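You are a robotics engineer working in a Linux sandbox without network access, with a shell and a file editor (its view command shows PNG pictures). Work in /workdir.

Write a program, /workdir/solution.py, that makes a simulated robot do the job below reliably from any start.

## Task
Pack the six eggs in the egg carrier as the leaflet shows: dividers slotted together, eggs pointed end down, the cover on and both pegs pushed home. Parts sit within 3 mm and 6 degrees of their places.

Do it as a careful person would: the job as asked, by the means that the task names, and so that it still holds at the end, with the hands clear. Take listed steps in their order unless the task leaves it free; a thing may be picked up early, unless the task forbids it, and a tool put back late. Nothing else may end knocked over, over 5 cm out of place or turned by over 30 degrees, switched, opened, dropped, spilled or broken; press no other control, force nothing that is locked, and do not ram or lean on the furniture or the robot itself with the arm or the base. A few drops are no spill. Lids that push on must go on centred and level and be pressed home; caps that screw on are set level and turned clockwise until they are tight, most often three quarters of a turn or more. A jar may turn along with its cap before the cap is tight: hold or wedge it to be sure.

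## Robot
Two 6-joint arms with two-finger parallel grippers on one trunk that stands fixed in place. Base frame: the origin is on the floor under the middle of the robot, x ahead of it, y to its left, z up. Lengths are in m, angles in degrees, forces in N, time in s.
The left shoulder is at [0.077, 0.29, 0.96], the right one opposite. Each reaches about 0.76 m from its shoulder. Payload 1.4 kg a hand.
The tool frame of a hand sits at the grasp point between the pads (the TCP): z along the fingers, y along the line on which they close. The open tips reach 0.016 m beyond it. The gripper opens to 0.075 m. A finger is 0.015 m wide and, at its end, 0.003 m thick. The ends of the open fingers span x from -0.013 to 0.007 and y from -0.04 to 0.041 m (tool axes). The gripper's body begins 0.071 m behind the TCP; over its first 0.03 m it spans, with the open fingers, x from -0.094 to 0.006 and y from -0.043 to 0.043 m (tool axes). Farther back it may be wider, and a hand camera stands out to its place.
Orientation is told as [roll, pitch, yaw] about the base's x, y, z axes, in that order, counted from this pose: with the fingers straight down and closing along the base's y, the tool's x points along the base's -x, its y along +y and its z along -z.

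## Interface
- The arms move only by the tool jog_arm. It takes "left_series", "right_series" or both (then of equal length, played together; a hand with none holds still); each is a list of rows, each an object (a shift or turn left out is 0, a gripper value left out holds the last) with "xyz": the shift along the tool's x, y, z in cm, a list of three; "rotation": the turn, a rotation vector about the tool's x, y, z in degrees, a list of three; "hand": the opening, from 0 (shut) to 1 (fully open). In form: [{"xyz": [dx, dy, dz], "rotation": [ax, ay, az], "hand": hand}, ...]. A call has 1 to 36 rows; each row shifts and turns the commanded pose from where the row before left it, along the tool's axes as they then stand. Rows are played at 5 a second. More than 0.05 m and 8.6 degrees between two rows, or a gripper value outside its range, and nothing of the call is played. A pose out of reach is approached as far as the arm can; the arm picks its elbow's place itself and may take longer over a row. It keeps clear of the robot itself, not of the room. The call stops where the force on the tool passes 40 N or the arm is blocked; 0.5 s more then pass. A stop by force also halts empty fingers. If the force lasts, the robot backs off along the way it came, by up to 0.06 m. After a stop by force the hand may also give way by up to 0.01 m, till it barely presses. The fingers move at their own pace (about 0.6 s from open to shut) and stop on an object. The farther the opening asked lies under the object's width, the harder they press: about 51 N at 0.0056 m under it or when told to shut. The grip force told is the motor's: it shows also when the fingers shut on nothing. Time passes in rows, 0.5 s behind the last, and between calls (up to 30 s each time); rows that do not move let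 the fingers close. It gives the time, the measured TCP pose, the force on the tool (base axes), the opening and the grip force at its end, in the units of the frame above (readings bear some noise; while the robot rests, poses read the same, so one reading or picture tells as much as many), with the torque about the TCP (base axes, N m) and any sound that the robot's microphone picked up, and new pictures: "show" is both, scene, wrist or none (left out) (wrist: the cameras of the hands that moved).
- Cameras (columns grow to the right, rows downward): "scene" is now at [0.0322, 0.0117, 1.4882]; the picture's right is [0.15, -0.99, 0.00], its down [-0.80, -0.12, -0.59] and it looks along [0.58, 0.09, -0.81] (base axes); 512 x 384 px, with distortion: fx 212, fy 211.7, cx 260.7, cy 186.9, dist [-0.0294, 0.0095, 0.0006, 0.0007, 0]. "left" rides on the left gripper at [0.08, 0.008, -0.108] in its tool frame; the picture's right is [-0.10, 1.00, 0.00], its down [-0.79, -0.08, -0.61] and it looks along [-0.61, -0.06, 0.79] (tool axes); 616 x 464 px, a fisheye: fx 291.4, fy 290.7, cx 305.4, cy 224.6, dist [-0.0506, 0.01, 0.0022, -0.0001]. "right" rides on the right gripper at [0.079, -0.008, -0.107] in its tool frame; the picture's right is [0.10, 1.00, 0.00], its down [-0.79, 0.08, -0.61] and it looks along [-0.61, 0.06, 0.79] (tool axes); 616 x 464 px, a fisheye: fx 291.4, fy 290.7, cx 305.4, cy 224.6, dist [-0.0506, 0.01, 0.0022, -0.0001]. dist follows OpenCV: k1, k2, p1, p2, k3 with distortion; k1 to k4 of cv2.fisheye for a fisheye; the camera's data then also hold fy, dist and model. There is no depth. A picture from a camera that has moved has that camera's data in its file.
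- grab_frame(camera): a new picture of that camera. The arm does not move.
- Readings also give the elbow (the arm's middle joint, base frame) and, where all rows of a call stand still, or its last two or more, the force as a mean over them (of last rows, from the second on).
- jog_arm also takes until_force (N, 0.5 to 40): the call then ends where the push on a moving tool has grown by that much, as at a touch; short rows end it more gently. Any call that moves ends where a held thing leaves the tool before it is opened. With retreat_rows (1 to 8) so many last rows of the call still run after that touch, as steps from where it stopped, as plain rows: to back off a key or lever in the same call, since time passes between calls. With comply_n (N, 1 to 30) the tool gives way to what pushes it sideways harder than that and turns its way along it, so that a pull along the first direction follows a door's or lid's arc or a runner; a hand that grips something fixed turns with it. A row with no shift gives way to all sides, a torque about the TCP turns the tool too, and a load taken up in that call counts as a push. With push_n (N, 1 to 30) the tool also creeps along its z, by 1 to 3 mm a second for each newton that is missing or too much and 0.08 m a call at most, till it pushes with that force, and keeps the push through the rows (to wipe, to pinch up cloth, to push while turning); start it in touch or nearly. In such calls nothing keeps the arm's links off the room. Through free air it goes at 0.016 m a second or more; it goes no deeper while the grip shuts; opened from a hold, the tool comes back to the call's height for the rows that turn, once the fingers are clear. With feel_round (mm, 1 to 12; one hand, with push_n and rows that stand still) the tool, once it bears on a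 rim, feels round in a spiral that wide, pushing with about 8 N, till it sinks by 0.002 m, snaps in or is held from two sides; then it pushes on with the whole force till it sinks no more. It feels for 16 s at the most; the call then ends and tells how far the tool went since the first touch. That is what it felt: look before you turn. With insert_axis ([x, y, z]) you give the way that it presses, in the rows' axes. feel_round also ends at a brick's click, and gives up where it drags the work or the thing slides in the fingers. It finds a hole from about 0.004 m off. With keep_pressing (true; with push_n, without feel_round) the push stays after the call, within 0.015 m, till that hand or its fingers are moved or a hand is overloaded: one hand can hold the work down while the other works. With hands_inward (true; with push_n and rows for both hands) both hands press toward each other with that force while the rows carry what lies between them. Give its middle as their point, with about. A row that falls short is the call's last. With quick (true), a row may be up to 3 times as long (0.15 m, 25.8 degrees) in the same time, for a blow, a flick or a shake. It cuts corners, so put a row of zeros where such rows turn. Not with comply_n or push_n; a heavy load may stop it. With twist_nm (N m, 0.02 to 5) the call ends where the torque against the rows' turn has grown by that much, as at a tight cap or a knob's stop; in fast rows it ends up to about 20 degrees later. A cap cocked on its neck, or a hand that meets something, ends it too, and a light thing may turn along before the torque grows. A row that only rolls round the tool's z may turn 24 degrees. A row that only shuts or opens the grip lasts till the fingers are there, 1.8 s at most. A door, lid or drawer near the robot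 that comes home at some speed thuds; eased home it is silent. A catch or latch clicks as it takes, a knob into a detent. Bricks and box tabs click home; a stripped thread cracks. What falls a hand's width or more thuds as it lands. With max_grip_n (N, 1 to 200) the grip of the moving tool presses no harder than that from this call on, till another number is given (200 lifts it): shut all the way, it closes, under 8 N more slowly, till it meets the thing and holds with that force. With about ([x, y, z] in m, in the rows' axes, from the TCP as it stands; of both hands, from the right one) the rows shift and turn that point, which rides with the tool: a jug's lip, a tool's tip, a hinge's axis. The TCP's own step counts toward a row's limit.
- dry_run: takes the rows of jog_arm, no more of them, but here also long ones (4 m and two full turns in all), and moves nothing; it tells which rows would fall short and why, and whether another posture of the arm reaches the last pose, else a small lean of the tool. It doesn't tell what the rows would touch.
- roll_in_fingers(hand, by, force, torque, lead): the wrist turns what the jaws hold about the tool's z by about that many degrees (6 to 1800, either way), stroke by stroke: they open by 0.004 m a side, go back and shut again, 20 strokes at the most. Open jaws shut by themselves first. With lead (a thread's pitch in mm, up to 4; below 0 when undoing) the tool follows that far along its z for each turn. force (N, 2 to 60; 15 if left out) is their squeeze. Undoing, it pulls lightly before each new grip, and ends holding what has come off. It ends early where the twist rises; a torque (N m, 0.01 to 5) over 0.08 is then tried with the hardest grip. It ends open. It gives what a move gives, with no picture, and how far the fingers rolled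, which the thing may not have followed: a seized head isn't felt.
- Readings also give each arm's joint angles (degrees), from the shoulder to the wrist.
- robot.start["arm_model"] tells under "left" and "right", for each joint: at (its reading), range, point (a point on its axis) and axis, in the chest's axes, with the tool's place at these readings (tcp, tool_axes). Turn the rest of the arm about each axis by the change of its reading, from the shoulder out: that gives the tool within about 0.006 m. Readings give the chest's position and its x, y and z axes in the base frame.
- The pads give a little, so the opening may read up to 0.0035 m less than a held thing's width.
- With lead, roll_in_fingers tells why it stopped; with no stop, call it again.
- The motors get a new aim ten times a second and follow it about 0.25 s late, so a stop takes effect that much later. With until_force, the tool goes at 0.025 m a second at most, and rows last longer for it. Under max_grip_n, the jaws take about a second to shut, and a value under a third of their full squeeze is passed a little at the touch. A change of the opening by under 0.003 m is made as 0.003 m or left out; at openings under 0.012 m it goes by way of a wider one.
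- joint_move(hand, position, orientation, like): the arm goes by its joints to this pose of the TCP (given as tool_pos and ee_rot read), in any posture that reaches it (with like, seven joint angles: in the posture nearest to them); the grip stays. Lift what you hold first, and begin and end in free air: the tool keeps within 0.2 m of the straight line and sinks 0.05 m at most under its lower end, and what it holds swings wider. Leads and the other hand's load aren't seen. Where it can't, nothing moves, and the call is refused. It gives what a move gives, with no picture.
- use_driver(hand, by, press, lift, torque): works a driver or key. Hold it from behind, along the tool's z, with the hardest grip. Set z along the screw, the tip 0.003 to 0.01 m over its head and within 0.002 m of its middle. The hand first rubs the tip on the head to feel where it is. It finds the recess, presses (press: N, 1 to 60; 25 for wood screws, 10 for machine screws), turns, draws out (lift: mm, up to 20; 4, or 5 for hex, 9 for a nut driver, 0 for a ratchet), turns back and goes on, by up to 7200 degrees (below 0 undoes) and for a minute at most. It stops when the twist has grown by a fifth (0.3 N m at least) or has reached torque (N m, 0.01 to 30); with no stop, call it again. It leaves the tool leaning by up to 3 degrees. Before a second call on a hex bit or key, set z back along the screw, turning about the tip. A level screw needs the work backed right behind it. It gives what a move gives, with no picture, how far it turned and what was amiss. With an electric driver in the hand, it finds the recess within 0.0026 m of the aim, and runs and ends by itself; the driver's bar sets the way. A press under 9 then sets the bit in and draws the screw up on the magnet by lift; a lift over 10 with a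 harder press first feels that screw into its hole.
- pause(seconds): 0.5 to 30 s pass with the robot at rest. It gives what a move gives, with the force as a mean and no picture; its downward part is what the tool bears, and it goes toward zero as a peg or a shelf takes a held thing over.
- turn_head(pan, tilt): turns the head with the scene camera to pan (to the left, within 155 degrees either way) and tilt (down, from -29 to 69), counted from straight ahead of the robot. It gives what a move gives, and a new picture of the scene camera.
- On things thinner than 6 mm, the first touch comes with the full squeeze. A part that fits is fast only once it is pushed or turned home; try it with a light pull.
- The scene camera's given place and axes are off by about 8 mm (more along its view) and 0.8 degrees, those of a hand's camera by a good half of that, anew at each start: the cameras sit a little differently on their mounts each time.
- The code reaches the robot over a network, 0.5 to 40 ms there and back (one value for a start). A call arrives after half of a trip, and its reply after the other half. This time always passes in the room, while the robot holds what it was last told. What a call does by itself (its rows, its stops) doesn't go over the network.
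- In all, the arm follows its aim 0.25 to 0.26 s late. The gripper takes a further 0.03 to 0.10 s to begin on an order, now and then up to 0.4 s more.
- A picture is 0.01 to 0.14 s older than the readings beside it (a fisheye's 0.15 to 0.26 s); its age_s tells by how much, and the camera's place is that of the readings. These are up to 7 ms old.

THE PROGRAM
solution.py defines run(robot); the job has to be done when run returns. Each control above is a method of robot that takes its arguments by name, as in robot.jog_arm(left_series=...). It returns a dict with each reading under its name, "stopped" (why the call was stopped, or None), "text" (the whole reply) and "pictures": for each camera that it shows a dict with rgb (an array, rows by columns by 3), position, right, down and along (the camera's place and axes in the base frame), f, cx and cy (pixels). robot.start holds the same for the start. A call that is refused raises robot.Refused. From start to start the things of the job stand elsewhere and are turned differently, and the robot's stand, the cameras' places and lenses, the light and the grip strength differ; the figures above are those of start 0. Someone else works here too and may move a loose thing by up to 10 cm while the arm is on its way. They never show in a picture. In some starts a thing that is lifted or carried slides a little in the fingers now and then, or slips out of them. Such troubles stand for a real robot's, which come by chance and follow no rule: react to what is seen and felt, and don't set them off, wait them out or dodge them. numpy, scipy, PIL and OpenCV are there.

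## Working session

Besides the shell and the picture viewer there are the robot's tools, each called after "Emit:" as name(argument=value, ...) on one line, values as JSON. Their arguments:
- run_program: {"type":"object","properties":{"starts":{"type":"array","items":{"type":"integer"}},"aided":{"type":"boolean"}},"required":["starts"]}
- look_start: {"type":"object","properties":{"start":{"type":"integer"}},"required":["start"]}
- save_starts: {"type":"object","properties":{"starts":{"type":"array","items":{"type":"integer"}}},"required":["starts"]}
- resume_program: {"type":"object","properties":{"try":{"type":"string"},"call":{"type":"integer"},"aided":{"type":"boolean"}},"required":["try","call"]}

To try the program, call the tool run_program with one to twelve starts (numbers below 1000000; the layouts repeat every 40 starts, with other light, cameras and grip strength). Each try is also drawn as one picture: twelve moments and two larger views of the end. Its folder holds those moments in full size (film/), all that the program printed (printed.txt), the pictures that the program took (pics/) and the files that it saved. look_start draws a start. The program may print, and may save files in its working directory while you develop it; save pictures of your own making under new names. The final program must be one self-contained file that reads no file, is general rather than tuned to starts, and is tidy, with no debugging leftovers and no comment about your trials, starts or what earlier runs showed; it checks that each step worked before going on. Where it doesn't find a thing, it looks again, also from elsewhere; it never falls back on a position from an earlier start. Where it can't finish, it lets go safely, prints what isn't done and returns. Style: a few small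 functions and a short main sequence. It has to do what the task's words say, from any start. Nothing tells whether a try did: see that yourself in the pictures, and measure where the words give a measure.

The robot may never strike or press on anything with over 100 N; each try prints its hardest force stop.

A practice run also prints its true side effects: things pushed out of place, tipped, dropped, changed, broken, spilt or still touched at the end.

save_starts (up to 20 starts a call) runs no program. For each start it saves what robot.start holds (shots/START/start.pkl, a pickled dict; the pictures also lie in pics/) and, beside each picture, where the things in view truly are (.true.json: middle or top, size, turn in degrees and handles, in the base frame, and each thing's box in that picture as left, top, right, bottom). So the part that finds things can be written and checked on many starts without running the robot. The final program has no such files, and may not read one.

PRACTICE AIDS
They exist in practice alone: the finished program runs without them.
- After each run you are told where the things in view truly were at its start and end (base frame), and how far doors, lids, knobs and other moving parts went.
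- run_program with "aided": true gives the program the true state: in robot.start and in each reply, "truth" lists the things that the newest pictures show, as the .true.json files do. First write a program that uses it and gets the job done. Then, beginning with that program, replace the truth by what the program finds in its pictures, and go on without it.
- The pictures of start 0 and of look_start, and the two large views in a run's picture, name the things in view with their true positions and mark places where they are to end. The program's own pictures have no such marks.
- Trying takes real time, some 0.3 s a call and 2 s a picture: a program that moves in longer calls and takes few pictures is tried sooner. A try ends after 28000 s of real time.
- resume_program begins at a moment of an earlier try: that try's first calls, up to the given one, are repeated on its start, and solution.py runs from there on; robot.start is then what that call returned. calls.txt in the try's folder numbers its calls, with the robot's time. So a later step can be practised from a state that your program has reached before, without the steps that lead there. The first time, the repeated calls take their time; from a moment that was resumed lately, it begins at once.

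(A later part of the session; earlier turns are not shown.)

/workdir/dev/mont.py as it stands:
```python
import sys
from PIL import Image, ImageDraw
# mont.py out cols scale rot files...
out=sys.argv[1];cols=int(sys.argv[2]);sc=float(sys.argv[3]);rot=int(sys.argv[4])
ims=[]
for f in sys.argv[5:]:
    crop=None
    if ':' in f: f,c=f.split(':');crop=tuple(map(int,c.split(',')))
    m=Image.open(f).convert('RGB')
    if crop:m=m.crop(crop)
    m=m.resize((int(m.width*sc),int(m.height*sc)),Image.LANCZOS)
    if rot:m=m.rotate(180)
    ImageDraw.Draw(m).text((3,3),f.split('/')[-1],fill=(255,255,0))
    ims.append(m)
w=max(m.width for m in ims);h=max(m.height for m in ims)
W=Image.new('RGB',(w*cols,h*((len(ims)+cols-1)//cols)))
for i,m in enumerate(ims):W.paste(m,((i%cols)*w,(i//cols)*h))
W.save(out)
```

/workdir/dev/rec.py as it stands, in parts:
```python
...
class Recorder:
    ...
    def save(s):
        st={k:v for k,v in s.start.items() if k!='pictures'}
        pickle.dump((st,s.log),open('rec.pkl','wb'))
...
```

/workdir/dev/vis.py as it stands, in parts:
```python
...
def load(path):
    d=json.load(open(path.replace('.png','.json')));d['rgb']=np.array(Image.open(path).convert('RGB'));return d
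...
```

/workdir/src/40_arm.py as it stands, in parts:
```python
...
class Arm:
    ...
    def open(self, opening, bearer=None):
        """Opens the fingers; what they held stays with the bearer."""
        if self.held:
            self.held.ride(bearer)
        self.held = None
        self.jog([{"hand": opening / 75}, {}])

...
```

Emit:
run_program(starts=[0,22], aided=true)

```text
start 0: the program ran to its end; ended at 273 s after 244 calls; force stops 0; side effects: none; picture: runs/010_start0/film.png
truly, at the start (base frame, m): egg carrier middle [0.507, 0.103, 0.791], turned 50.0 degrees; long divider middle [0.56, 0.39, 0.76], turned -90.0 degrees; short divider middle [0.61, 0.39, 0.76], turned -90.0 degrees; short divider middle [0.66, 0.39, 0.76], turned -90.0 degrees; brown egg middle [0.397, -0.125, 0.774], turned -90.0 degrees; brown egg middle [0.472, -0.125, 0.774], turned -90.0 degrees; brown egg middle [0.397, -0.2, 0.774], turned -90.0 degrees; brown egg middle [0.472, -0.2, 0.774], turned -90.0 degrees; brown egg middle [0.397, -0.275, 0.774], turned -90.0 degrees; brown egg middle [0.472, -0.275, 0.774], turned -90.0 degrees; carrier cover middle [0.416, 0.412, 0.768], turned -94.0 degrees; locking peg middle [0.74, -0.022, 0.75], turned -47.0 degrees; locking peg middle [0.579, -0.261, 0.75], turned -110.0 degrees
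truly, at the end (base frame, m): egg carrier middle [0.401, 0.033, 0.791], turned 89.0 degrees; long divider middle [0.402, 0.033, 0.772], turned 89.0 degrees; short divider middle [0.609, 0.39, 0.76], turned -90.0 degrees; short divider middle [0.66, 0.39, 0.76], turned -90.0 degrees; brown egg middle [0.397, -0.125, 0.774], turned -90.0 degrees; brown egg middle [0.472, -0.125, 0.774], turned -90.0 degrees; brown egg middle [0.397, -0.2, 0.774], turned -90.0 degrees; brown egg middle [0.472, -0.2, 0.774], turned -90.0 degrees; brown egg middle [0.397, -0.275, 0.774], turned -90.0 degrees; brown egg middle [0.472, -0.275, 0.774], turned -90.0 degrees; carrier cover middle [0.416, 0.412, 0.768], turned -94.0 degrees; locking peg middle [0.74, -0.022, 0.75], turned -47.0 degrees; locking peg middle [0.579, -0.261, 0.75], turned -110.0 degrees; stoneware crock middle [0.9, 0.61, 0.8], turned -99.0 degrees; leaflet middle [0.895, 0.059, 0.873], turned -90.0 degrees
 in base [-0.6 1.2 102.4 0.1 4.0 -0.4] grip [6.0 -0.2 27.5]
 160      slide l 4 calls way [1.1 -0.9 -6.8] err [0.2 -0.1 -0.0 -0.1 0.1 -0.0] lead [-0.8 1.1 -1.6]
 163        see l carrier 0.91 moved [-0.2 0.6 -0.4 0.0 0.1 -0.1]
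 163        see r divider 0.71 moved [0.2 1.3 -0.1 -0.0 -0.1 -0.1]
 163      => in base [-0.4 -0.1 95.6 -0.3 0.0 0.1] grip [6.0 -0.1 27.6]
 179      slide l 16 calls way [-0.0 -0.1 -47.6] err [-0.2 -0.0 -0.4 0.0 0.2 0.0] lead [-0.9 0.9 -0.8]
 182        see l carrier 0.83 moved [-0.4 0.6 0.7 0.1 0.0 -0.1]
 182        see r divider 0.68 moved [0.0 -0.1 0.1 -0.6 0.0 -0.0]
 182      => in base [-0.6 0.0 47.2 0.6 1.0 -0.2] grip [6.0 -0.3 27.3]
 196      slide l 14 calls way [-0.4 -0.2 -28.0] err [0.2 -0.5 1.5 -0.2 -0.1 0.1] lead [-0.6 4.1 -8.0]
 199        see l carrier 0.71 moved [0.1 0.6 -0.8 0.2 -0.2 0.1]
 199        see r divider 0.76 moved [0.0 -1.3 -0.2 0.2 -0.1 -0.0]
 199      => in base [-2.5 -0.3 21.0 -0.3 0.4 -0.1] grip [4.9 -0.1 28.2]
 208      slide l 7 calls way [0.0 0.0 45.0] err [1.0 0.1 -0.2 -0.1 0.3 0.1] lead [0.4 -1.1 4.3]
 208  CHECKPOINT div0
 208  FIT_DIVIDER
 208    TAKE divider
 209      travel r [260.0 -320.0 990.0] q [ -5. -15. 115.  71.   1.   1.]
 210      travel l [608.7 376.7 834.7] q [  3.  67.  36.  69.  -1. -93.]
 212      see l rack 0.60 moved [2.8 0.6 -1.3 0.1 -1.0 -0.1]
 219      slide l 7 calls way [2.5 1.9 -31.5] err [-0.1 -0.2 2.2 -0.3 -0.2 0.1] lead [-0.3 0.5 2.0]
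 221      see l rack 0.71 moved [-0.2 -0.7 0.4 0.1 -1.2 -0.1]
 232      slide l 11 calls way [-0.8 -0.5 -23.8] err [-0.4 0.3 -1.2 -0.1 -0.1 0.0] lead [-0.3 -0.8 0.5]
 234      see l rack 0.67 moved [-0.0 -0.5 -0.1 0.1 -0.1 -0.1]
 235      shut l 6.6
 244      slide l 7 calls way [0.0 0.0 45.0] err [1.9 -0.6 3.0 0.0 -0.3 0.0] lead [0.3 -0.5 3.9]
 244    FAILED in take : the divider is not where it was
Traceback (most recent call last):
  File "/workdir/dev/harness.py", line 65, in main
    body(R,cell)
    ~~~~^^^^^^^^
  File "/workdir/dev/job.py", line 10, in body
    if len(cell.all('divider'))<=slot:lib.fit_divider(cell,slot,seat);H.checkpoint(cell,'div%d'%slot)
                                      ~~~~~~~~~~~~~~~^^^^^^^^^^^^^^^^
  File "/workdir/dev/harness.py", line 27, in w
    try:r=fn(*a,**k)
          ~~^^^^^^^^
  File "<string>", line 1142, in fit_divider
  File "/workdir/dev/harness.py", line 27, in w
    try:r=fn(*a,**k)
          ~~^^^^^^^^
  File "<string>", line 1024, in take
lib.Lost: the divider is not where it was
cpu 35

start 22: the program ran to its end; ended at 292 s after 328 calls; force stops 0; side effects: market long is still touched; picture: runs/010_start22/film.png
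truly, at the start (base frame, m): egg carrier middle [0.358, 0.151, 0.791], turned -139.0 degrees; long divider middle [0.41, 0.44, 0.76], turned -90.0 degrees; short divider middle [0.46, 0.44, 0.76], turned -90.0 degrees; short divider middle [0.51, 0.44, 0.76], turned -90.0 degrees; brown egg middle [0.247, -0.075, 0.774], turned -90.0 degrees; brown egg middle [0.419, -0.053, 0.768], turned 170.0 degrees; brown egg middle [0.247, -0.15, 0.774], turned -90.0 degrees; brown egg middle [0.322, -0.15, 0.774], turned -90.0 degrees; brown egg middle [0.247, -0.225, 0.774], turned -90.0 degrees; brown egg middle [0.322, -0.225, 0.774], turned -90.0 degrees; carrier cover middle [0.293, 0.431, 0.768], turned 80.0 degrees; locking peg middle [0.505, -0.024, 0.75], turned -166.0 degrees; locking peg middle [0.411, -0.219, 0.75], turned 103.0 degrees; leaflet middle [0.708, 0.038, 0.873], turned -84.0 degrees
truly, at the end (base frame, m): egg carrier middle [0.329, 0.093, 0.791], turned -90.0 degrees; long divider middle [0.329, 0.096, 0.8], turned 90.0 degrees; brown egg middle [0.247, -0.075, 0.774], turned -90.0 degrees; brown egg middle [0.419, -0.053, 0.768], turned 170.0 degrees; brown egg middle [0.247, -0.15, 0.774], turned -90.0 degrees; brown egg middle [0.322, -0.15, 0.774], turned -90.0 degrees; brown egg middle [0.247, -0.225, 0.774], turned -90.0 degrees; carrier cover middle [0.293, 0.431, 0.768], turned 80.0 degrees; locking peg middle [0.505, -0.024, 0.75], turned -166.0 degrees; locking peg middle [0.411, -0.219, 0.75], turned 103.0 degrees; leaflet middle [0.708, 0.038, 0.873], turned -84.0 degrees
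 0.0 0.1] lead [0.1 -0.3 3.3]
 273        see l carrier 0.83 moved [-0.5 0.1 0.3 0.1 -0.3 -0.2]
 273        see r divider 0.56 moved [0.5 3.5 -2.0 20.0 -0.6 1.1]
 273      => in base [-1.1 -0.6 120.3 -2.9 -14.9 -0.1] grip [2.9 -0.3 26.7]
 289      slide l 16 calls way [0.8 7.3 -6.7] err [0.7 0.0 0.7 0.1 -0.1 0.0] lead [-0.7 1.0 -0.3]
 292        see l carrier 0.87 moved [0.5 -0.8 -0.0 0.1 0.1 -0.1]
 292        see r divider 0.73 moved [0.2 -0.8 0.3 0.7 -0.2 -0.0]
 292      => in base [-2.1 -0.3 115.0 -0.9 3.4 0.2] grip [2.0 -0.1 26.8]
 296      slide l 4 calls way [0.2 -0.2 -12.1] err [0.1 -0.3 0.5 0.3 -0.2 -0.1] lead [-0.4 1.1 -1.7]
 302      slide l 6 calls way [-0.1 3.8 -0.5] err [0.0 -0.5 -0.2 -0.2 -0.2 0.1] lead [-1.0 3.8 1.7]
 305        see l carrier 0.85 moved [1.0 1.6 0.1 0.2 -0.1 0.3]
 305        see r divider 0.70 moved [0.2 1.1 0.3 0.3 -0.2 -0.2]
 305      => in base [-0.3 0.8 103.4 -0.3 4.1 -0.3] grip [2.3 -0.2 26.2]
 310      slide l 5 calls way [0.9 -1.1 -7.9] err [0.5 0.1 -0.4 -0.0 -0.1 0.1] lead [-1.8 5.1 -1.1]
 313        see l carrier 0.82 moved [-0.4 0.6 -0.0 -0.0 0.0 -0.2]
 313        see r divider 0.67 moved [0.1 0.4 -1.0 -0.8 -0.1 -0.2]
 313      => in base [-0.3 -0.7 93.6 -0.1 0.9 0.2] grip [2.5 -0.4 27.3]
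 325      slide l 12 calls way [-0.4 -0.3 -45.5] err [0.3 0.1 -0.1 0.0 -0.0 -0.2] lead [-5.8 4.4 -7.3]
 328        see l carrier 0.81 moved [-0.1 0.7 0.1 0.0 0.2 -0.0]
 328        see r divider 0.40 moved [-0.0 3.0 3.3 -4.3 0.1 -0.0]
 328      FAILED in inspect : the divider is not where it was
Traceback (most recent call last):
  File "/workdir/dev/harness.py", line 65, in main
    body(R,cell)
    ~~~~^^^^^^^^
  File "/workdir/dev/job.py", line 10, in body
    if len(cell.all('divider'))<=slot:lib.fit_divider(cell,slot,seat);H.checkpoint(cell,'div%d'%slot)
                                      ~~~~~~~~~~~~~~~^^^^^^^^^^^^^^^^
  File "/workdir/dev/harness.py", line 27, in w
    try:r=fn(*a,**k)
          ~~^^^^^^^^
  File "<string>", line 1150, in fit_divider
  File "/workdir/dev/harness.py", line 27, in w
    try:r=fn(*a,**k)
          ~~^^^^^^^^
  File "<string>", line 1073, in put
  File "/workdir/dev/harness.py", line 27, in w
    try:r=fn(*a,**k)
          ~~^^^^^^^^
  File "<string>", line 1052, in inspect
  File "/workdir/dev/harness.py", line 45, in see2
    try:return see(cell,view,thing,*a,**k)
               ~~~^^^^^^^^^^^^^^^^^^^^^^^^
  File "<string>", line 999, in see
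lib.Lost: the divider is not where it was
cpu 25
```

```bash
cd /workdir && cut -c1-150 runs/010_start22/printed.txt | head -75; ls runs/010_start22 runs/010_start22/dbg 2>/dev/null | tr '\n' ' '
```

```text
   0  SURVEY
   1    travel r [260.0 -320.0 990.0] q [ -5. -15. 114.  71.   1.   5.]
   2    travel l [290.0 420.0 1000.0] q [ 27.  -4. 103.  70.  -5. -26.]
   5    travel l [370.0 400.0 990.0] q [ 21.  -5. 109.  48. -10. -18.]
   8    travel l [400.0 160.0 1000.0] q [-24.   1. 102.  46.   7.  12.]
  11    travel l [290.0 130.0 1000.0] q [-36.   2.  98.  70.   6.  25.]
  14    travel l [260.0 420.0 990.0] q [ 29.  -8. 109.  70.  -5. -29.]
  15    travel r [280.0 -130.0 1000.0] q [ 36.   1.  98.  73.  -5. -35.]
  18    travel r [400.0 -110.0 1000.0] q [ 33.   6.  97.  47. -15. -24.]
  21    travel r [400.0 -310.0 990.0] q [ -2.  -6. 112.  41.   1.   1.]
  24    travel r [290.0 -320.0 1000.0] q [ -5. -10. 108.  70.   1.   5.]
  27    travel r [301.3 155.0 942.0] q [ 65.  49.  43.  69. -19. -44.]
  30    travel r [359.7 109.3 942.0] q [51. 46. 49. 66. 18. 43.]
  33    travel r [260.0 -320.0 990.0] q [ -5. -15. 114.  71.   1.   5.]
  34    travel l [342.8 136.9 942.3] q [-39.  20.  91.  73.   5. -55.]
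  37    travel l [391.7 183.7 912.7] q [-11.  26.  88.  68.  -5.  57.]
  39  carrier [358.2 152.2 740.0] 41
  39  cover [293.4 434.9 740.0] 80
  39  tray [285.6 -151.0 740.0] -90
  39  rack [460.5 442.0 740.0] -90
  39  egg [422.6 -54.3 737.9] 0
  39  egg [247.2 -75.5 746.0] -0
  39  egg [246.5 -227.9 745.9] -0
  39  egg [322.0 -227.9 744.5] -0
  39  egg [322.7 -150.8 745.3] -0
  39  egg [248.9 -151.0 742.0] 0
  39  peg [412.0 -222.4 739.5] -76
  39  peg [507.5 -24.9 738.6] 14
  39  CHECKPOINT survey
  39  BRING_CARRIER
  39    TAKE carrier
  40      travel l [431.4 217.4 895.0] q [-15.  38.  75.  71.  -1. -34.]
  42      see l carrier 0.91 moved [-0.3 0.8 1.0 0.1 0.1 -0.3]
  49      slide l 7 calls way [-0.0 -0.4 -32.5] err [0.0 0.2 -0.5 -0.1 -0.1 -0.0] lead [-0.3 -0.3 -3.0]
  51      see l carrier 0.94 moved [0.8 -0.7 -0.1 -0.1 -0.0 0.1]
  62      slide l 11 calls way [0.8 -0.5 -21.7] err [0.2 -0.5 -0.6 0.1 0.0 -0.1] lead [0.8 -0.6 3.3]
  64      see l carrier 0.93 moved [0.2 -0.4 0.2 0.0 -0.0 -0.0]
  65      shut l 9.9
  66    slide l 1 calls way [-8.3 0.3 0.1] err [1.1 0.5 -0.4 -0.0 -0.2 -1.0] lead [0.1 -0.9 3.6]
  67    slide l 1 calls way [-8.7 -1.0 0.4] err [0.1 1.0 -0.4 0.0 0.2 -0.3] lead [0.1 -1.6 3.8]
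  68    slide l 1 calls way [-8.0 -1.9 0.4] err [-0.5 0.1 -0.5 0.2 0.2 -0.2] lead [0.1 -1.6 3.8]
  69    slide l 1 calls way [-7.7 -1.5 0.5] err [-1.0 -0.0 -0.3 0.2 0.3 0.0] lead [0.7 -1.5 4.0]
  70    slide l 1 calls way [-7.5 -1.7 0.3] err [-1.8 1.4 -0.0 0.2 0.2 0.3] lead [1.9 -2.5 4.0]
  71    slide l 1 calls way [-6.9 -3.6 0.0] err [-1.2 0.6 -0.6 0.1 0.4 0.0] lead [2.7 -2.8 4.4]
  72    slide l 1 calls way [-7.7 -3.2 0.6] err [-0.6 0.8 -0.6 0.3 0.3 -0.1] lead [3.1 -3.3 4.8]
  73    slide l 1 calls way [-8.5 -3.9 0.6] err [-1.2 0.7 0.2 0.1 0.3 0.1] lead [3.9 -3.8 4.7]
  74    slide l 1 calls way [-8.0 -4.4 -0.2] err [-1.8 1.9 0.0 0.2 0.3 0.0] lead [5.1 -5.0 4.7]
  75    slide l 1 calls way [-7.5 -6.0 -0.0] err [0.0 1.4 0.4 0.1 0.1 0.2] lead [5.0 -6.0 4.4]
  76    slide l 1 calls way [-9.4 -6.0 -0.4] err [-0.7 -0.5 0.3 0.2 0.0 -0.1] lead [5.5 -5.7 4.2]
  77    slide l 1 calls way [-8.7 -4.7 -0.3] err [0.5 -0.3 -0.6 -0.1 0.1 -0.1] lead [5.5 -5.7 4.2]
  86    slide l 7 calls way [0.0 0.0 45.0] err [0.1 -0.5 0.4 -0.0 0.1 -0.0] lead [0.5 -0.2 3.1]
  88    see l carrier 0.90 moved [-1.8 0.0 0.3 -0.2 0.2 -0.2]
  88  CHECKPOINT near
  88  FIT_DIVIDER
  88    TAKE divider
  89      travel l [410.5 440.4 832.0] q [27. 37. 91. 56. -1. 63.]
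  91      see l rack 0.74 moved [1.0 1.3 2.3 -0.0 -0.2 0.2]
  98      slide l 7 calls way [0.0 1.9 -34.3] err [-1.0 0.4 -1.1 -0.2 0.3 0.1] lead [-0.8 1.3 -3.0]
 100      see l rack 0.69 moved [0.0 1.4 0.2 -0.1 0.4 -0.0]
 107      slide l 7 calls way [0.9 1.2 -20.6] err [-0.1 0.2 -0.3 0.3 -0.1 0.0] lead [-1.4 0.1 -2.9]
 109      see l rack 0.72 moved [0.2 -1.3 -0.5 -0.3 0.2 -0.2]
 110      shut l 1.8
 116    slide l 6 calls way [0.0 0.0 25.0] err [-0.5 0.4 -0.6 -0.1 0.1 0.1] lead [1.4 0.4 3.4]
 116    PUT carrier
 118      travel l [328.8 90.6 901.6] q [-40.  24.  94.  63.  -4. -50.]
 119      travel r [228.7 -53.2 976.9] q [ 58. -31. 140.  18.  -2.   1.]
 122        see l carrier 0.95 moved [0.7 -1.1 0.0 -0.2 -0.1 -0.1]
 122        see r divider 0.79 moved [0.2 -1.9 -0.5 -1.1 -0.1 -0.2]
 122      => in base [-2.0 -0.4 134.4 0.4 4.6 0.4] grip [-0.9 -0.3 28.1]
 128      slide l 6 calls way [-0.6 -0.9 -20.3] err [-0.0 -0.5 0.1 -0.0 0.1 0.0] lead [-0.3 0.8 -1.4]
 131        see l carrier 0.96 moved [0.6 0.4 0.3 0.1 -0.1 0.2]
 131        see r divider 0.69 moved [0.1 0.5 0.9 0.2 -0.2 -0.1]
 131      => in base [-3.1 0.3 114.7 0.3 4.0 -0.2] grip [-1.0 -0.3 27.2]
 136      slide l 5 calls way [0.2 0.6 -11.7] err [-0.2 -0.0 -0.8 -0.0 0.0 -0.1] lead [0.5 0.5 0.0]
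 139      slide l 3 calls way [0.2 3.5 0.8] err [-0.4 -0.2 0.4 -0.1 -0.1 0.0] lead [0.7 1.7 2.1]
runs/010_start22: calls.txt ck_near.pkl ck_survey.pkl dbg film film.png pics printed.txt rec.pkl solution.py  runs/010_start22/dbg: 0042_l_carrier.jpg 0051_l_carrier.jpg 0064_l_carrier.jpg 0088_l_carrier.jpg 0091_l_rack.jpg 0100_l_rack.jpg 0109_l_rack.jpg 0122_l_carrier.jpg 0122_r_divider.jpg 0131_l_carrier.jpg 0131_r_divider.jpg 0142_l_carrier.jpg 0142_r_divider.jpg 0148_l_carrier.jpg 0148_r_divider.jpg 0164_l_carrier.jpg 0164_r_divider.jpg 0181_l_carrier.jpg 0181_r_divider.jpg 0204_l_carrier.jpg 0204_r_divider.jpg 0213_l_carrier.jpg 0213_r_divider.jpg 0227_l_carrier.jpg 0227_r_divider.jpg 0233_l_carrier.jpg 0233_r_divider.jpg 0254_l_carrier.jpg 0254_r_divider.jpg 0273_l_carrier.jpg 0273_r_divider.jpg 0292_l_carrier.jpg 0292_r_divider.jpg 0305_l_carrier.jpg 0305_r_divider.jpg 0313_l_carrier.jpg 0313_r_divider.jpg 0328_l_carrier.jpg 0328_r_divider.jpg 
```

```bash
cd /workdir && cut -c1-130 runs/010_start22/printed.txt | sed -n 76,135p | grep -v "see l"; cat > dev/dbg.py <<'E'
import sys,glob,os
from PIL import Image
import numpy as np
run,cols=sys.argv[1],int(sys.argv[2]);fs=[]
for a in sys.argv[3:]:
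    if '-' in a and a[0].isdigit():
        lo,hi=a.split('-');hi,_,pat=hi.partition(':');fs+=[f for f in sorted(glob.glob(f'/workdir/runs/{run}/dbg/*{pat}*.jpg')) if int(lo)<=int(os.path.basename(f)[:4])<=int(hi)]
    else:fs+=sorted(glob.glob(f'/workdir/runs/{run}/dbg/*{a}*.jpg'))
ims=[Image.open(f) for f in fs];w,h=ims[0].size
W=Image.new('RGB',(w*cols,h*((len(ims)+cols-1)//cols)))
for i,m in enumerate(ims):W.paste(m,((i%cols)*w,(i//cols)*h))
if W.size[0]>1900:W=W.resize((1900,int(W.size[1]*1900/W.size[0])),Image.LANCZOS)
W.save('/workdir/pics/m.png');print(len(ims))
E
python3 dev/dbg.py 010_start22 3 0091 0109 0122_l 0122_r 0148_r 0164_l 0164_r 0181_r 0204_r 0233_r 0328
```

```text
 142        see r divider 0.68 moved [0.1 0.2 -0.6 -0.3 -0.1 -0.1]
 142      => in base [0.2 1.3 103.2 -0.1 4.2 -0.2] grip [-0.8 -0.3 27.9]
 145      slide l 3 calls way [1.4 -1.8 -8.1] err [0.0 -0.3 0.3 -0.2 0.0 -0.2] lead [-0.8 1.2 0.0]
 148        see r divider 0.69 moved [0.1 -0.7 -0.2 -0.8 -0.1 -0.2]
 148      => in base [0.1 -1.0 94.6 -0.3 0.9 0.1] grip [-1.0 -0.3 27.9]
 161      slide l 13 calls way [-0.9 -0.8 -46.6] err [-0.2 -0.0 -0.3 0.1 0.1 -0.2] lead [-1.0 1.2 -1.0]
 164        see r divider 0.71 moved [0.1 -1.4 0.3 0.4 -0.1 -0.1]
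 164      => in base [0.4 0.6 48.2 0.1 -0.5 -0.1] grip [-1.2 -0.2 27.7]
 178      slide l 14 calls way [0.5 -0.3 -29.2] err [0.3 -0.6 6.1 -0.2 -0.1 -0.1] lead [-2.2 2.4 -8.0]
 181        see r divider 0.79 moved [0.1 -1.8 0.8 0.3 -0.0 -0.1]
 181      => in base [-3.6 0.6 26.2 0.3 -0.0 -0.2] grip [-4.3 -0.2 26.9]
 201      slide l 19 calls way [1.3 3.9 94.8] err [0.2 0.4 -0.0 -0.0 -0.1 0.1] lead [0.8 -0.5 3.7]
 204        see r divider 0.76 moved [0.2 2.9 -1.4 -0.2 -0.1 -0.1]
 204      => in base [0.1 -0.9 120.3 -0.3 4.1 0.1] grip [-0.4 -0.3 28.1]
 210      slide l 6 calls way [-0.8 -2.7 -6.2] err [0.2 -0.4 0.1 -0.0 0.1 -0.1] lead [-0.6 -0.8 -0.4]
 213        see r divider 0.67 moved [0.2 -0.1 -0.1 -0.4 -0.1 -0.1]
 213      => in base [-3.4 -1.0 113.3 0.1 4.5 0.2] grip [-1.8 -0.3 28.2]
 217      slide l 4 calls way [-1.0 0.6 -10.3] err [-0.0 -0.4 0.0 0.0 -0.1 0.1] lead [-1.1 0.4 -2.4]
 224      slide l 7 calls way [0.1 3.9 -0.1] err [0.2 -0.1 0.7 -0.1 -0.2 -0.2] lead [0.1 2.2 0.2]
 227        see r divider 0.71 moved [0.1 0.8 0.9 0.6 -0.1 -0.2]
 227      => in base [0.7 0.7 104.6 -0.3 3.6 -0.8] grip [-0.8 -0.3 27.1]
 230      slide l 3 calls way [0.9 -1.9 -9.5] err [0.1 0.0 -0.2 -0.1 0.0 0.2] lead [-0.9 1.5 -0.4]
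 233        see r divider 0.66 moved [0.0 -1.4 -1.0 -1.1 0.0 -0.2]
 233      => in base [0.2 -1.3 93.6 0.1 1.1 0.5] grip [-1.1 -0.4 28.3]
 251      slide l 18 calls way [-1.4 -0.9 -45.6] err [0.4 0.9 -0.4 0.2 0.0 -0.1] lead [-4.1 -1.1 -7.3]
 254        see r divider 0.40 moved [-0.0 1.8 4.3 -3.9 0.0 -0.0]
 254      => in base [3.5 0.6 51.3 3.5 2.4 1.1] grip [1.2 -0.1 25.5]
 270      slide l 15 calls way [-1.4 -5.3 70.4] err [-0.6 -0.3 -0.2 -0.0 0.0 0.1] lead [0.1 -0.3 3.3]
 273        see r divider 0.56 moved [0.5 3.5 -2.0 20.0 -0.6 1.1]
 273      => in base [-1.1 -0.6 120.3 -2.9 -14.9 -0.1] grip [2.9 -0.3 26.7]
 289      slide l 16 calls way [0.8 7.3 -6.7] err [0.7 0.0 0.7 0.1 -0.1 0.0] lead [-0.7 1.0 -0.3]
 292        see r divider 0.73 moved [0.2 -0.8 0.3 0.7 -0.2 -0.0]
 292      => in base [-2.1 -0.3 115.0 -0.9 3.4 0.2] grip [2.0 -0.1 26.8]
 296      slide l 4 calls way [0.2 -0.2 -12.1] err [0.1 -0.3 0.5 0.3 -0.2 -0.1] lead [-0.4 1.1 -1.7]
 302      slide l 6 calls way [-0.1 3.8 -0.5] err [0.0 -0.5 -0.2 -0.2 -0.2 0.1] lead [-1.0 3.8 1.7]
 305        see r divider 0.70 moved [0.2 1.1 0.3 0.3 -0.2 -0.2]
 305      => in base [-0.3 0.8 103.4 -0.3 4.1 -0.3] grip [2.3 -0.2 26.2]
 310      slide l 5 calls way [0.9 -1.1 -7.9] err [0.5 0.1 -0.4 -0.0 -0.1 0.1] lead [-1.8 5.1 -1.1]
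 313        see r divider 0.67 moved [0.1 0.4 -1.0 -0.8 -0.1 -0.2]
 313      => in base [-0.3 -0.7 93.6 -0.1 0.9 0.2] grip [2.5 -0.4 27.3]
 325      slide l 12 calls way [-0.4 -0.3 -45.5] err [0.3 0.1 -0.1 0.0 -0.0 -0.2] lead [-5.8 4.4 -7.3]
 328        see r divider 0.40 moved [-0.0 3.0 3.3 -4.3 0.1 -0.0]
 328      FAILED in inspect : the divider is not where it was
Traceback (most recent call last):
  File "/workdir/dev/harness.py", line 65, in main
    body(R,cell)
12
```

View /workdir/pics/m.png

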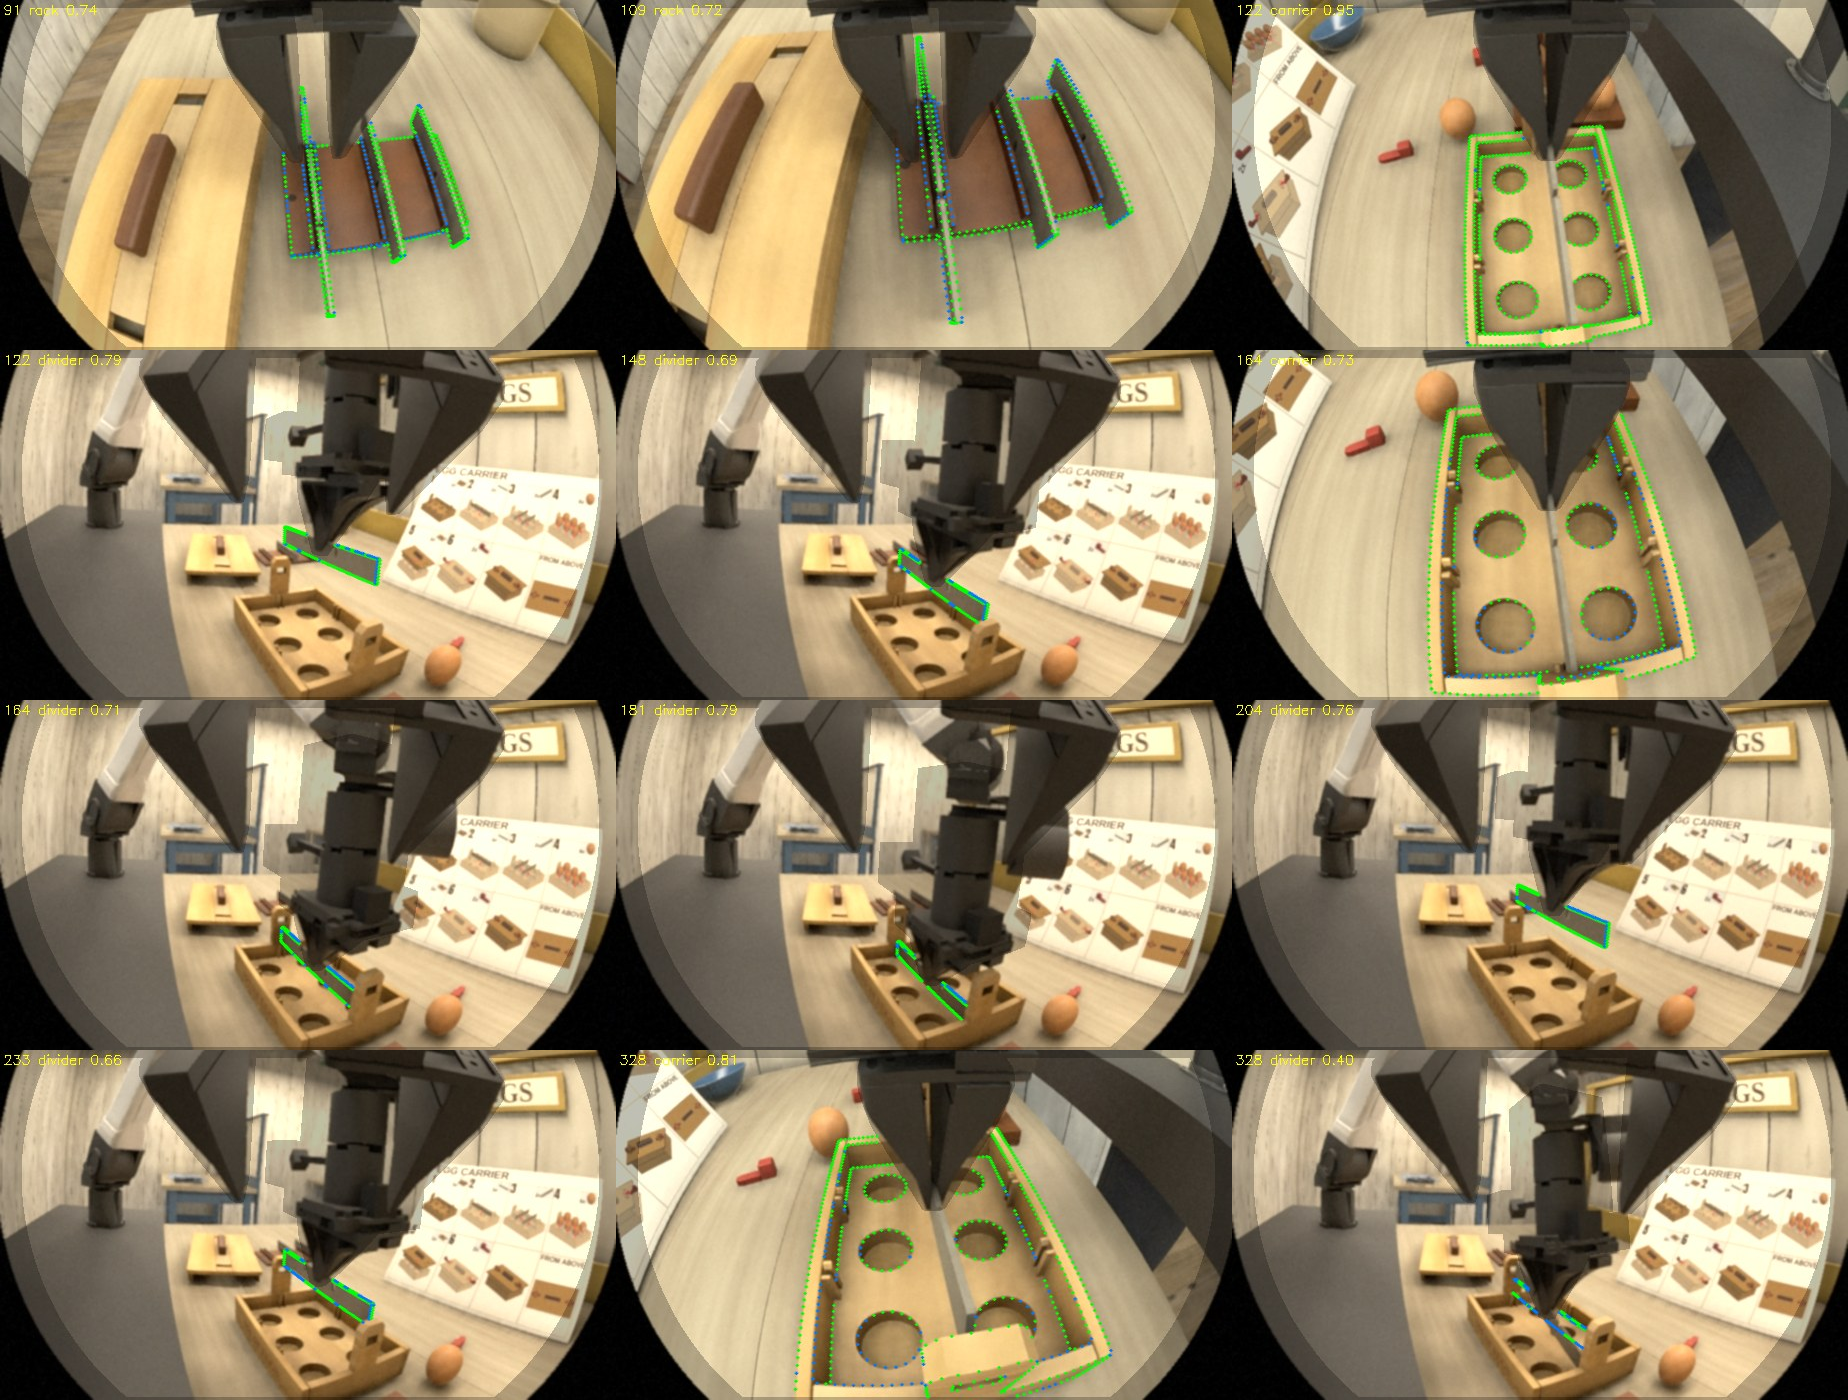

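```bash
cd /workdir && python3 - <<'E'
import pickle,numpy as np
st,log=pickle.load(open('runs/010_start22/rec.pkl','rb'))
for i in range(162,183):
    n,k,d=log[i]
    if 'left_tool_pos' in d:print(i+1,n,d['left_tool_pos'],d['left_force'],d['left_width'],[ (t['name'][:4],t['centre'],t['tilt']) for t in (d.get('truth') or {}).get('things',[]) if t['name'].startswith('long')] if isinstance(d.get('truth'),dict) else '')
    else:print(i+1,n,list(d),[(t['name'],t['centre'],t['yaw'],t['tilt']) for t in d['truth'] if t['name'][:3] in('lon','egg')])
E
python3 dev/mont.py pics/m.png 3 3.0 180 runs/010_start22/pics/163_left.png:220,0,420,150 runs/010_start22/pics/180_left.png:220,0,420,150 runs/010_start22/pics/181_right.png:200,0,400,150 runs/010_start22/pics/180_left.png:110,70,310,220 runs/010_start22/pics/180_left.png:340,70,540,220 runs/010_start22/pics/328_right.png:200,0,400,150
```

```text
163 grab_frame ['stopped', 'taken', 'truth', 'pictures'] [('egg carrier', [0.329, 0.09, 0.791], -90.0, 0), ('long divider', [0.328, 0.091, 0.799], 90.0, 1)]
164 grab_frame ['stopped', 'taken', 'truth', 'pictures'] [('egg carrier', [0.329, 0.09, 0.791], -90.0, 0), ('long divider', [0.328, 0.091, 0.799], 90.0, 1)]
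165 jog_arm [0.3306, 0.1003, 0.8109] [-0.3, -0.7, 1.8] 0.0018 
166 jog_arm [0.3305, 0.1003, 0.807] [-0.2, 0.4, 2.0] 0.0018 
167 jog_arm [0.3311, 0.1009, 0.8034] [0.6, -1.0, 1.1] 0.0018 
168 jog_arm [0.3308, 0.1003, 0.7994] [1.3, -1.4, 0.1] 0.0018 
169 jog_arm [0.3315, 0.1014, 0.7956] [1.7, -1.0, 2.0] 0.0018 
170 jog_arm [0.3308, 0.1009, 0.7921] [0.4, 0.7, 1.7] 0.0018 
171 jog_arm [0.3313, 0.1009, 0.791] [-2.2, 0.9, 4.4] 0.0018 
172 jog_arm [0.3312, 0.1006, 0.7909] [0.0, 1.5, 7.3] 0.0018 
173 jog_arm [0.3312, 0.1005, 0.7907] [-1.3, 2.3, 9.0] 0.0018 
174 jog_arm [0.3311, 0.1004, 0.7907] [-1.6, 1.5, 8.7] 0.0018 
175 jog_arm [0.3311, 0.1004, 0.7907] [-1.5, 0.6, 7.5] 0.0018 
176 jog_arm [0.3311, 0.1004, 0.7907] [-0.9, 1.5, 7.7] 0.0018 
177 jog_arm [0.3311, 0.1001, 0.7908] [-1.5, 2.4, 8.5] 0.0018 
178 jog_arm [0.3313, 0.1001, 0.7907] [-1.4, 1.3, 7.9] 0.0018 
179 pause [0.3312, 0.1001, 0.7906] [-1.1, 1.3, 8.7] 0.0018 
180 grab_frame ['stopped', 'taken', 'truth', 'pictures'] [('egg carrier', [0.329, 0.09, 0.791], -90.0, 0), ('long divider', [0.328, 0.09, 0.776], 90.0, 1)]
181 grab_frame ['stopped', 'taken', 'truth', 'pictures'] [('egg carrier', [0.329, 0.09, 0.791], -90.0, 0), ('long divider', [0.328, 0.09, 0.776], 90.0, 1)]
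182 jog_arm [0.3303, 0.0998, 0.7913] [-1.7, 1.8, -0.1] 0.0018 
183 jog_arm [0.3299, 0.1002, 0.792] [0.3, 0.3, -0.7] 0.0018 Traceback (most recent call last):
  File "/workdir/dev/mont.py", line 9, in <module>
    m=Image.open(f).convert('RGB')
      ~~~~~~~~~~^^^
    fp = builtins.open(filename, "rb")
FileNotFoundError: [Errno 2] No such file or directory: 'runs/010_start22/pics/180_left.png'
```

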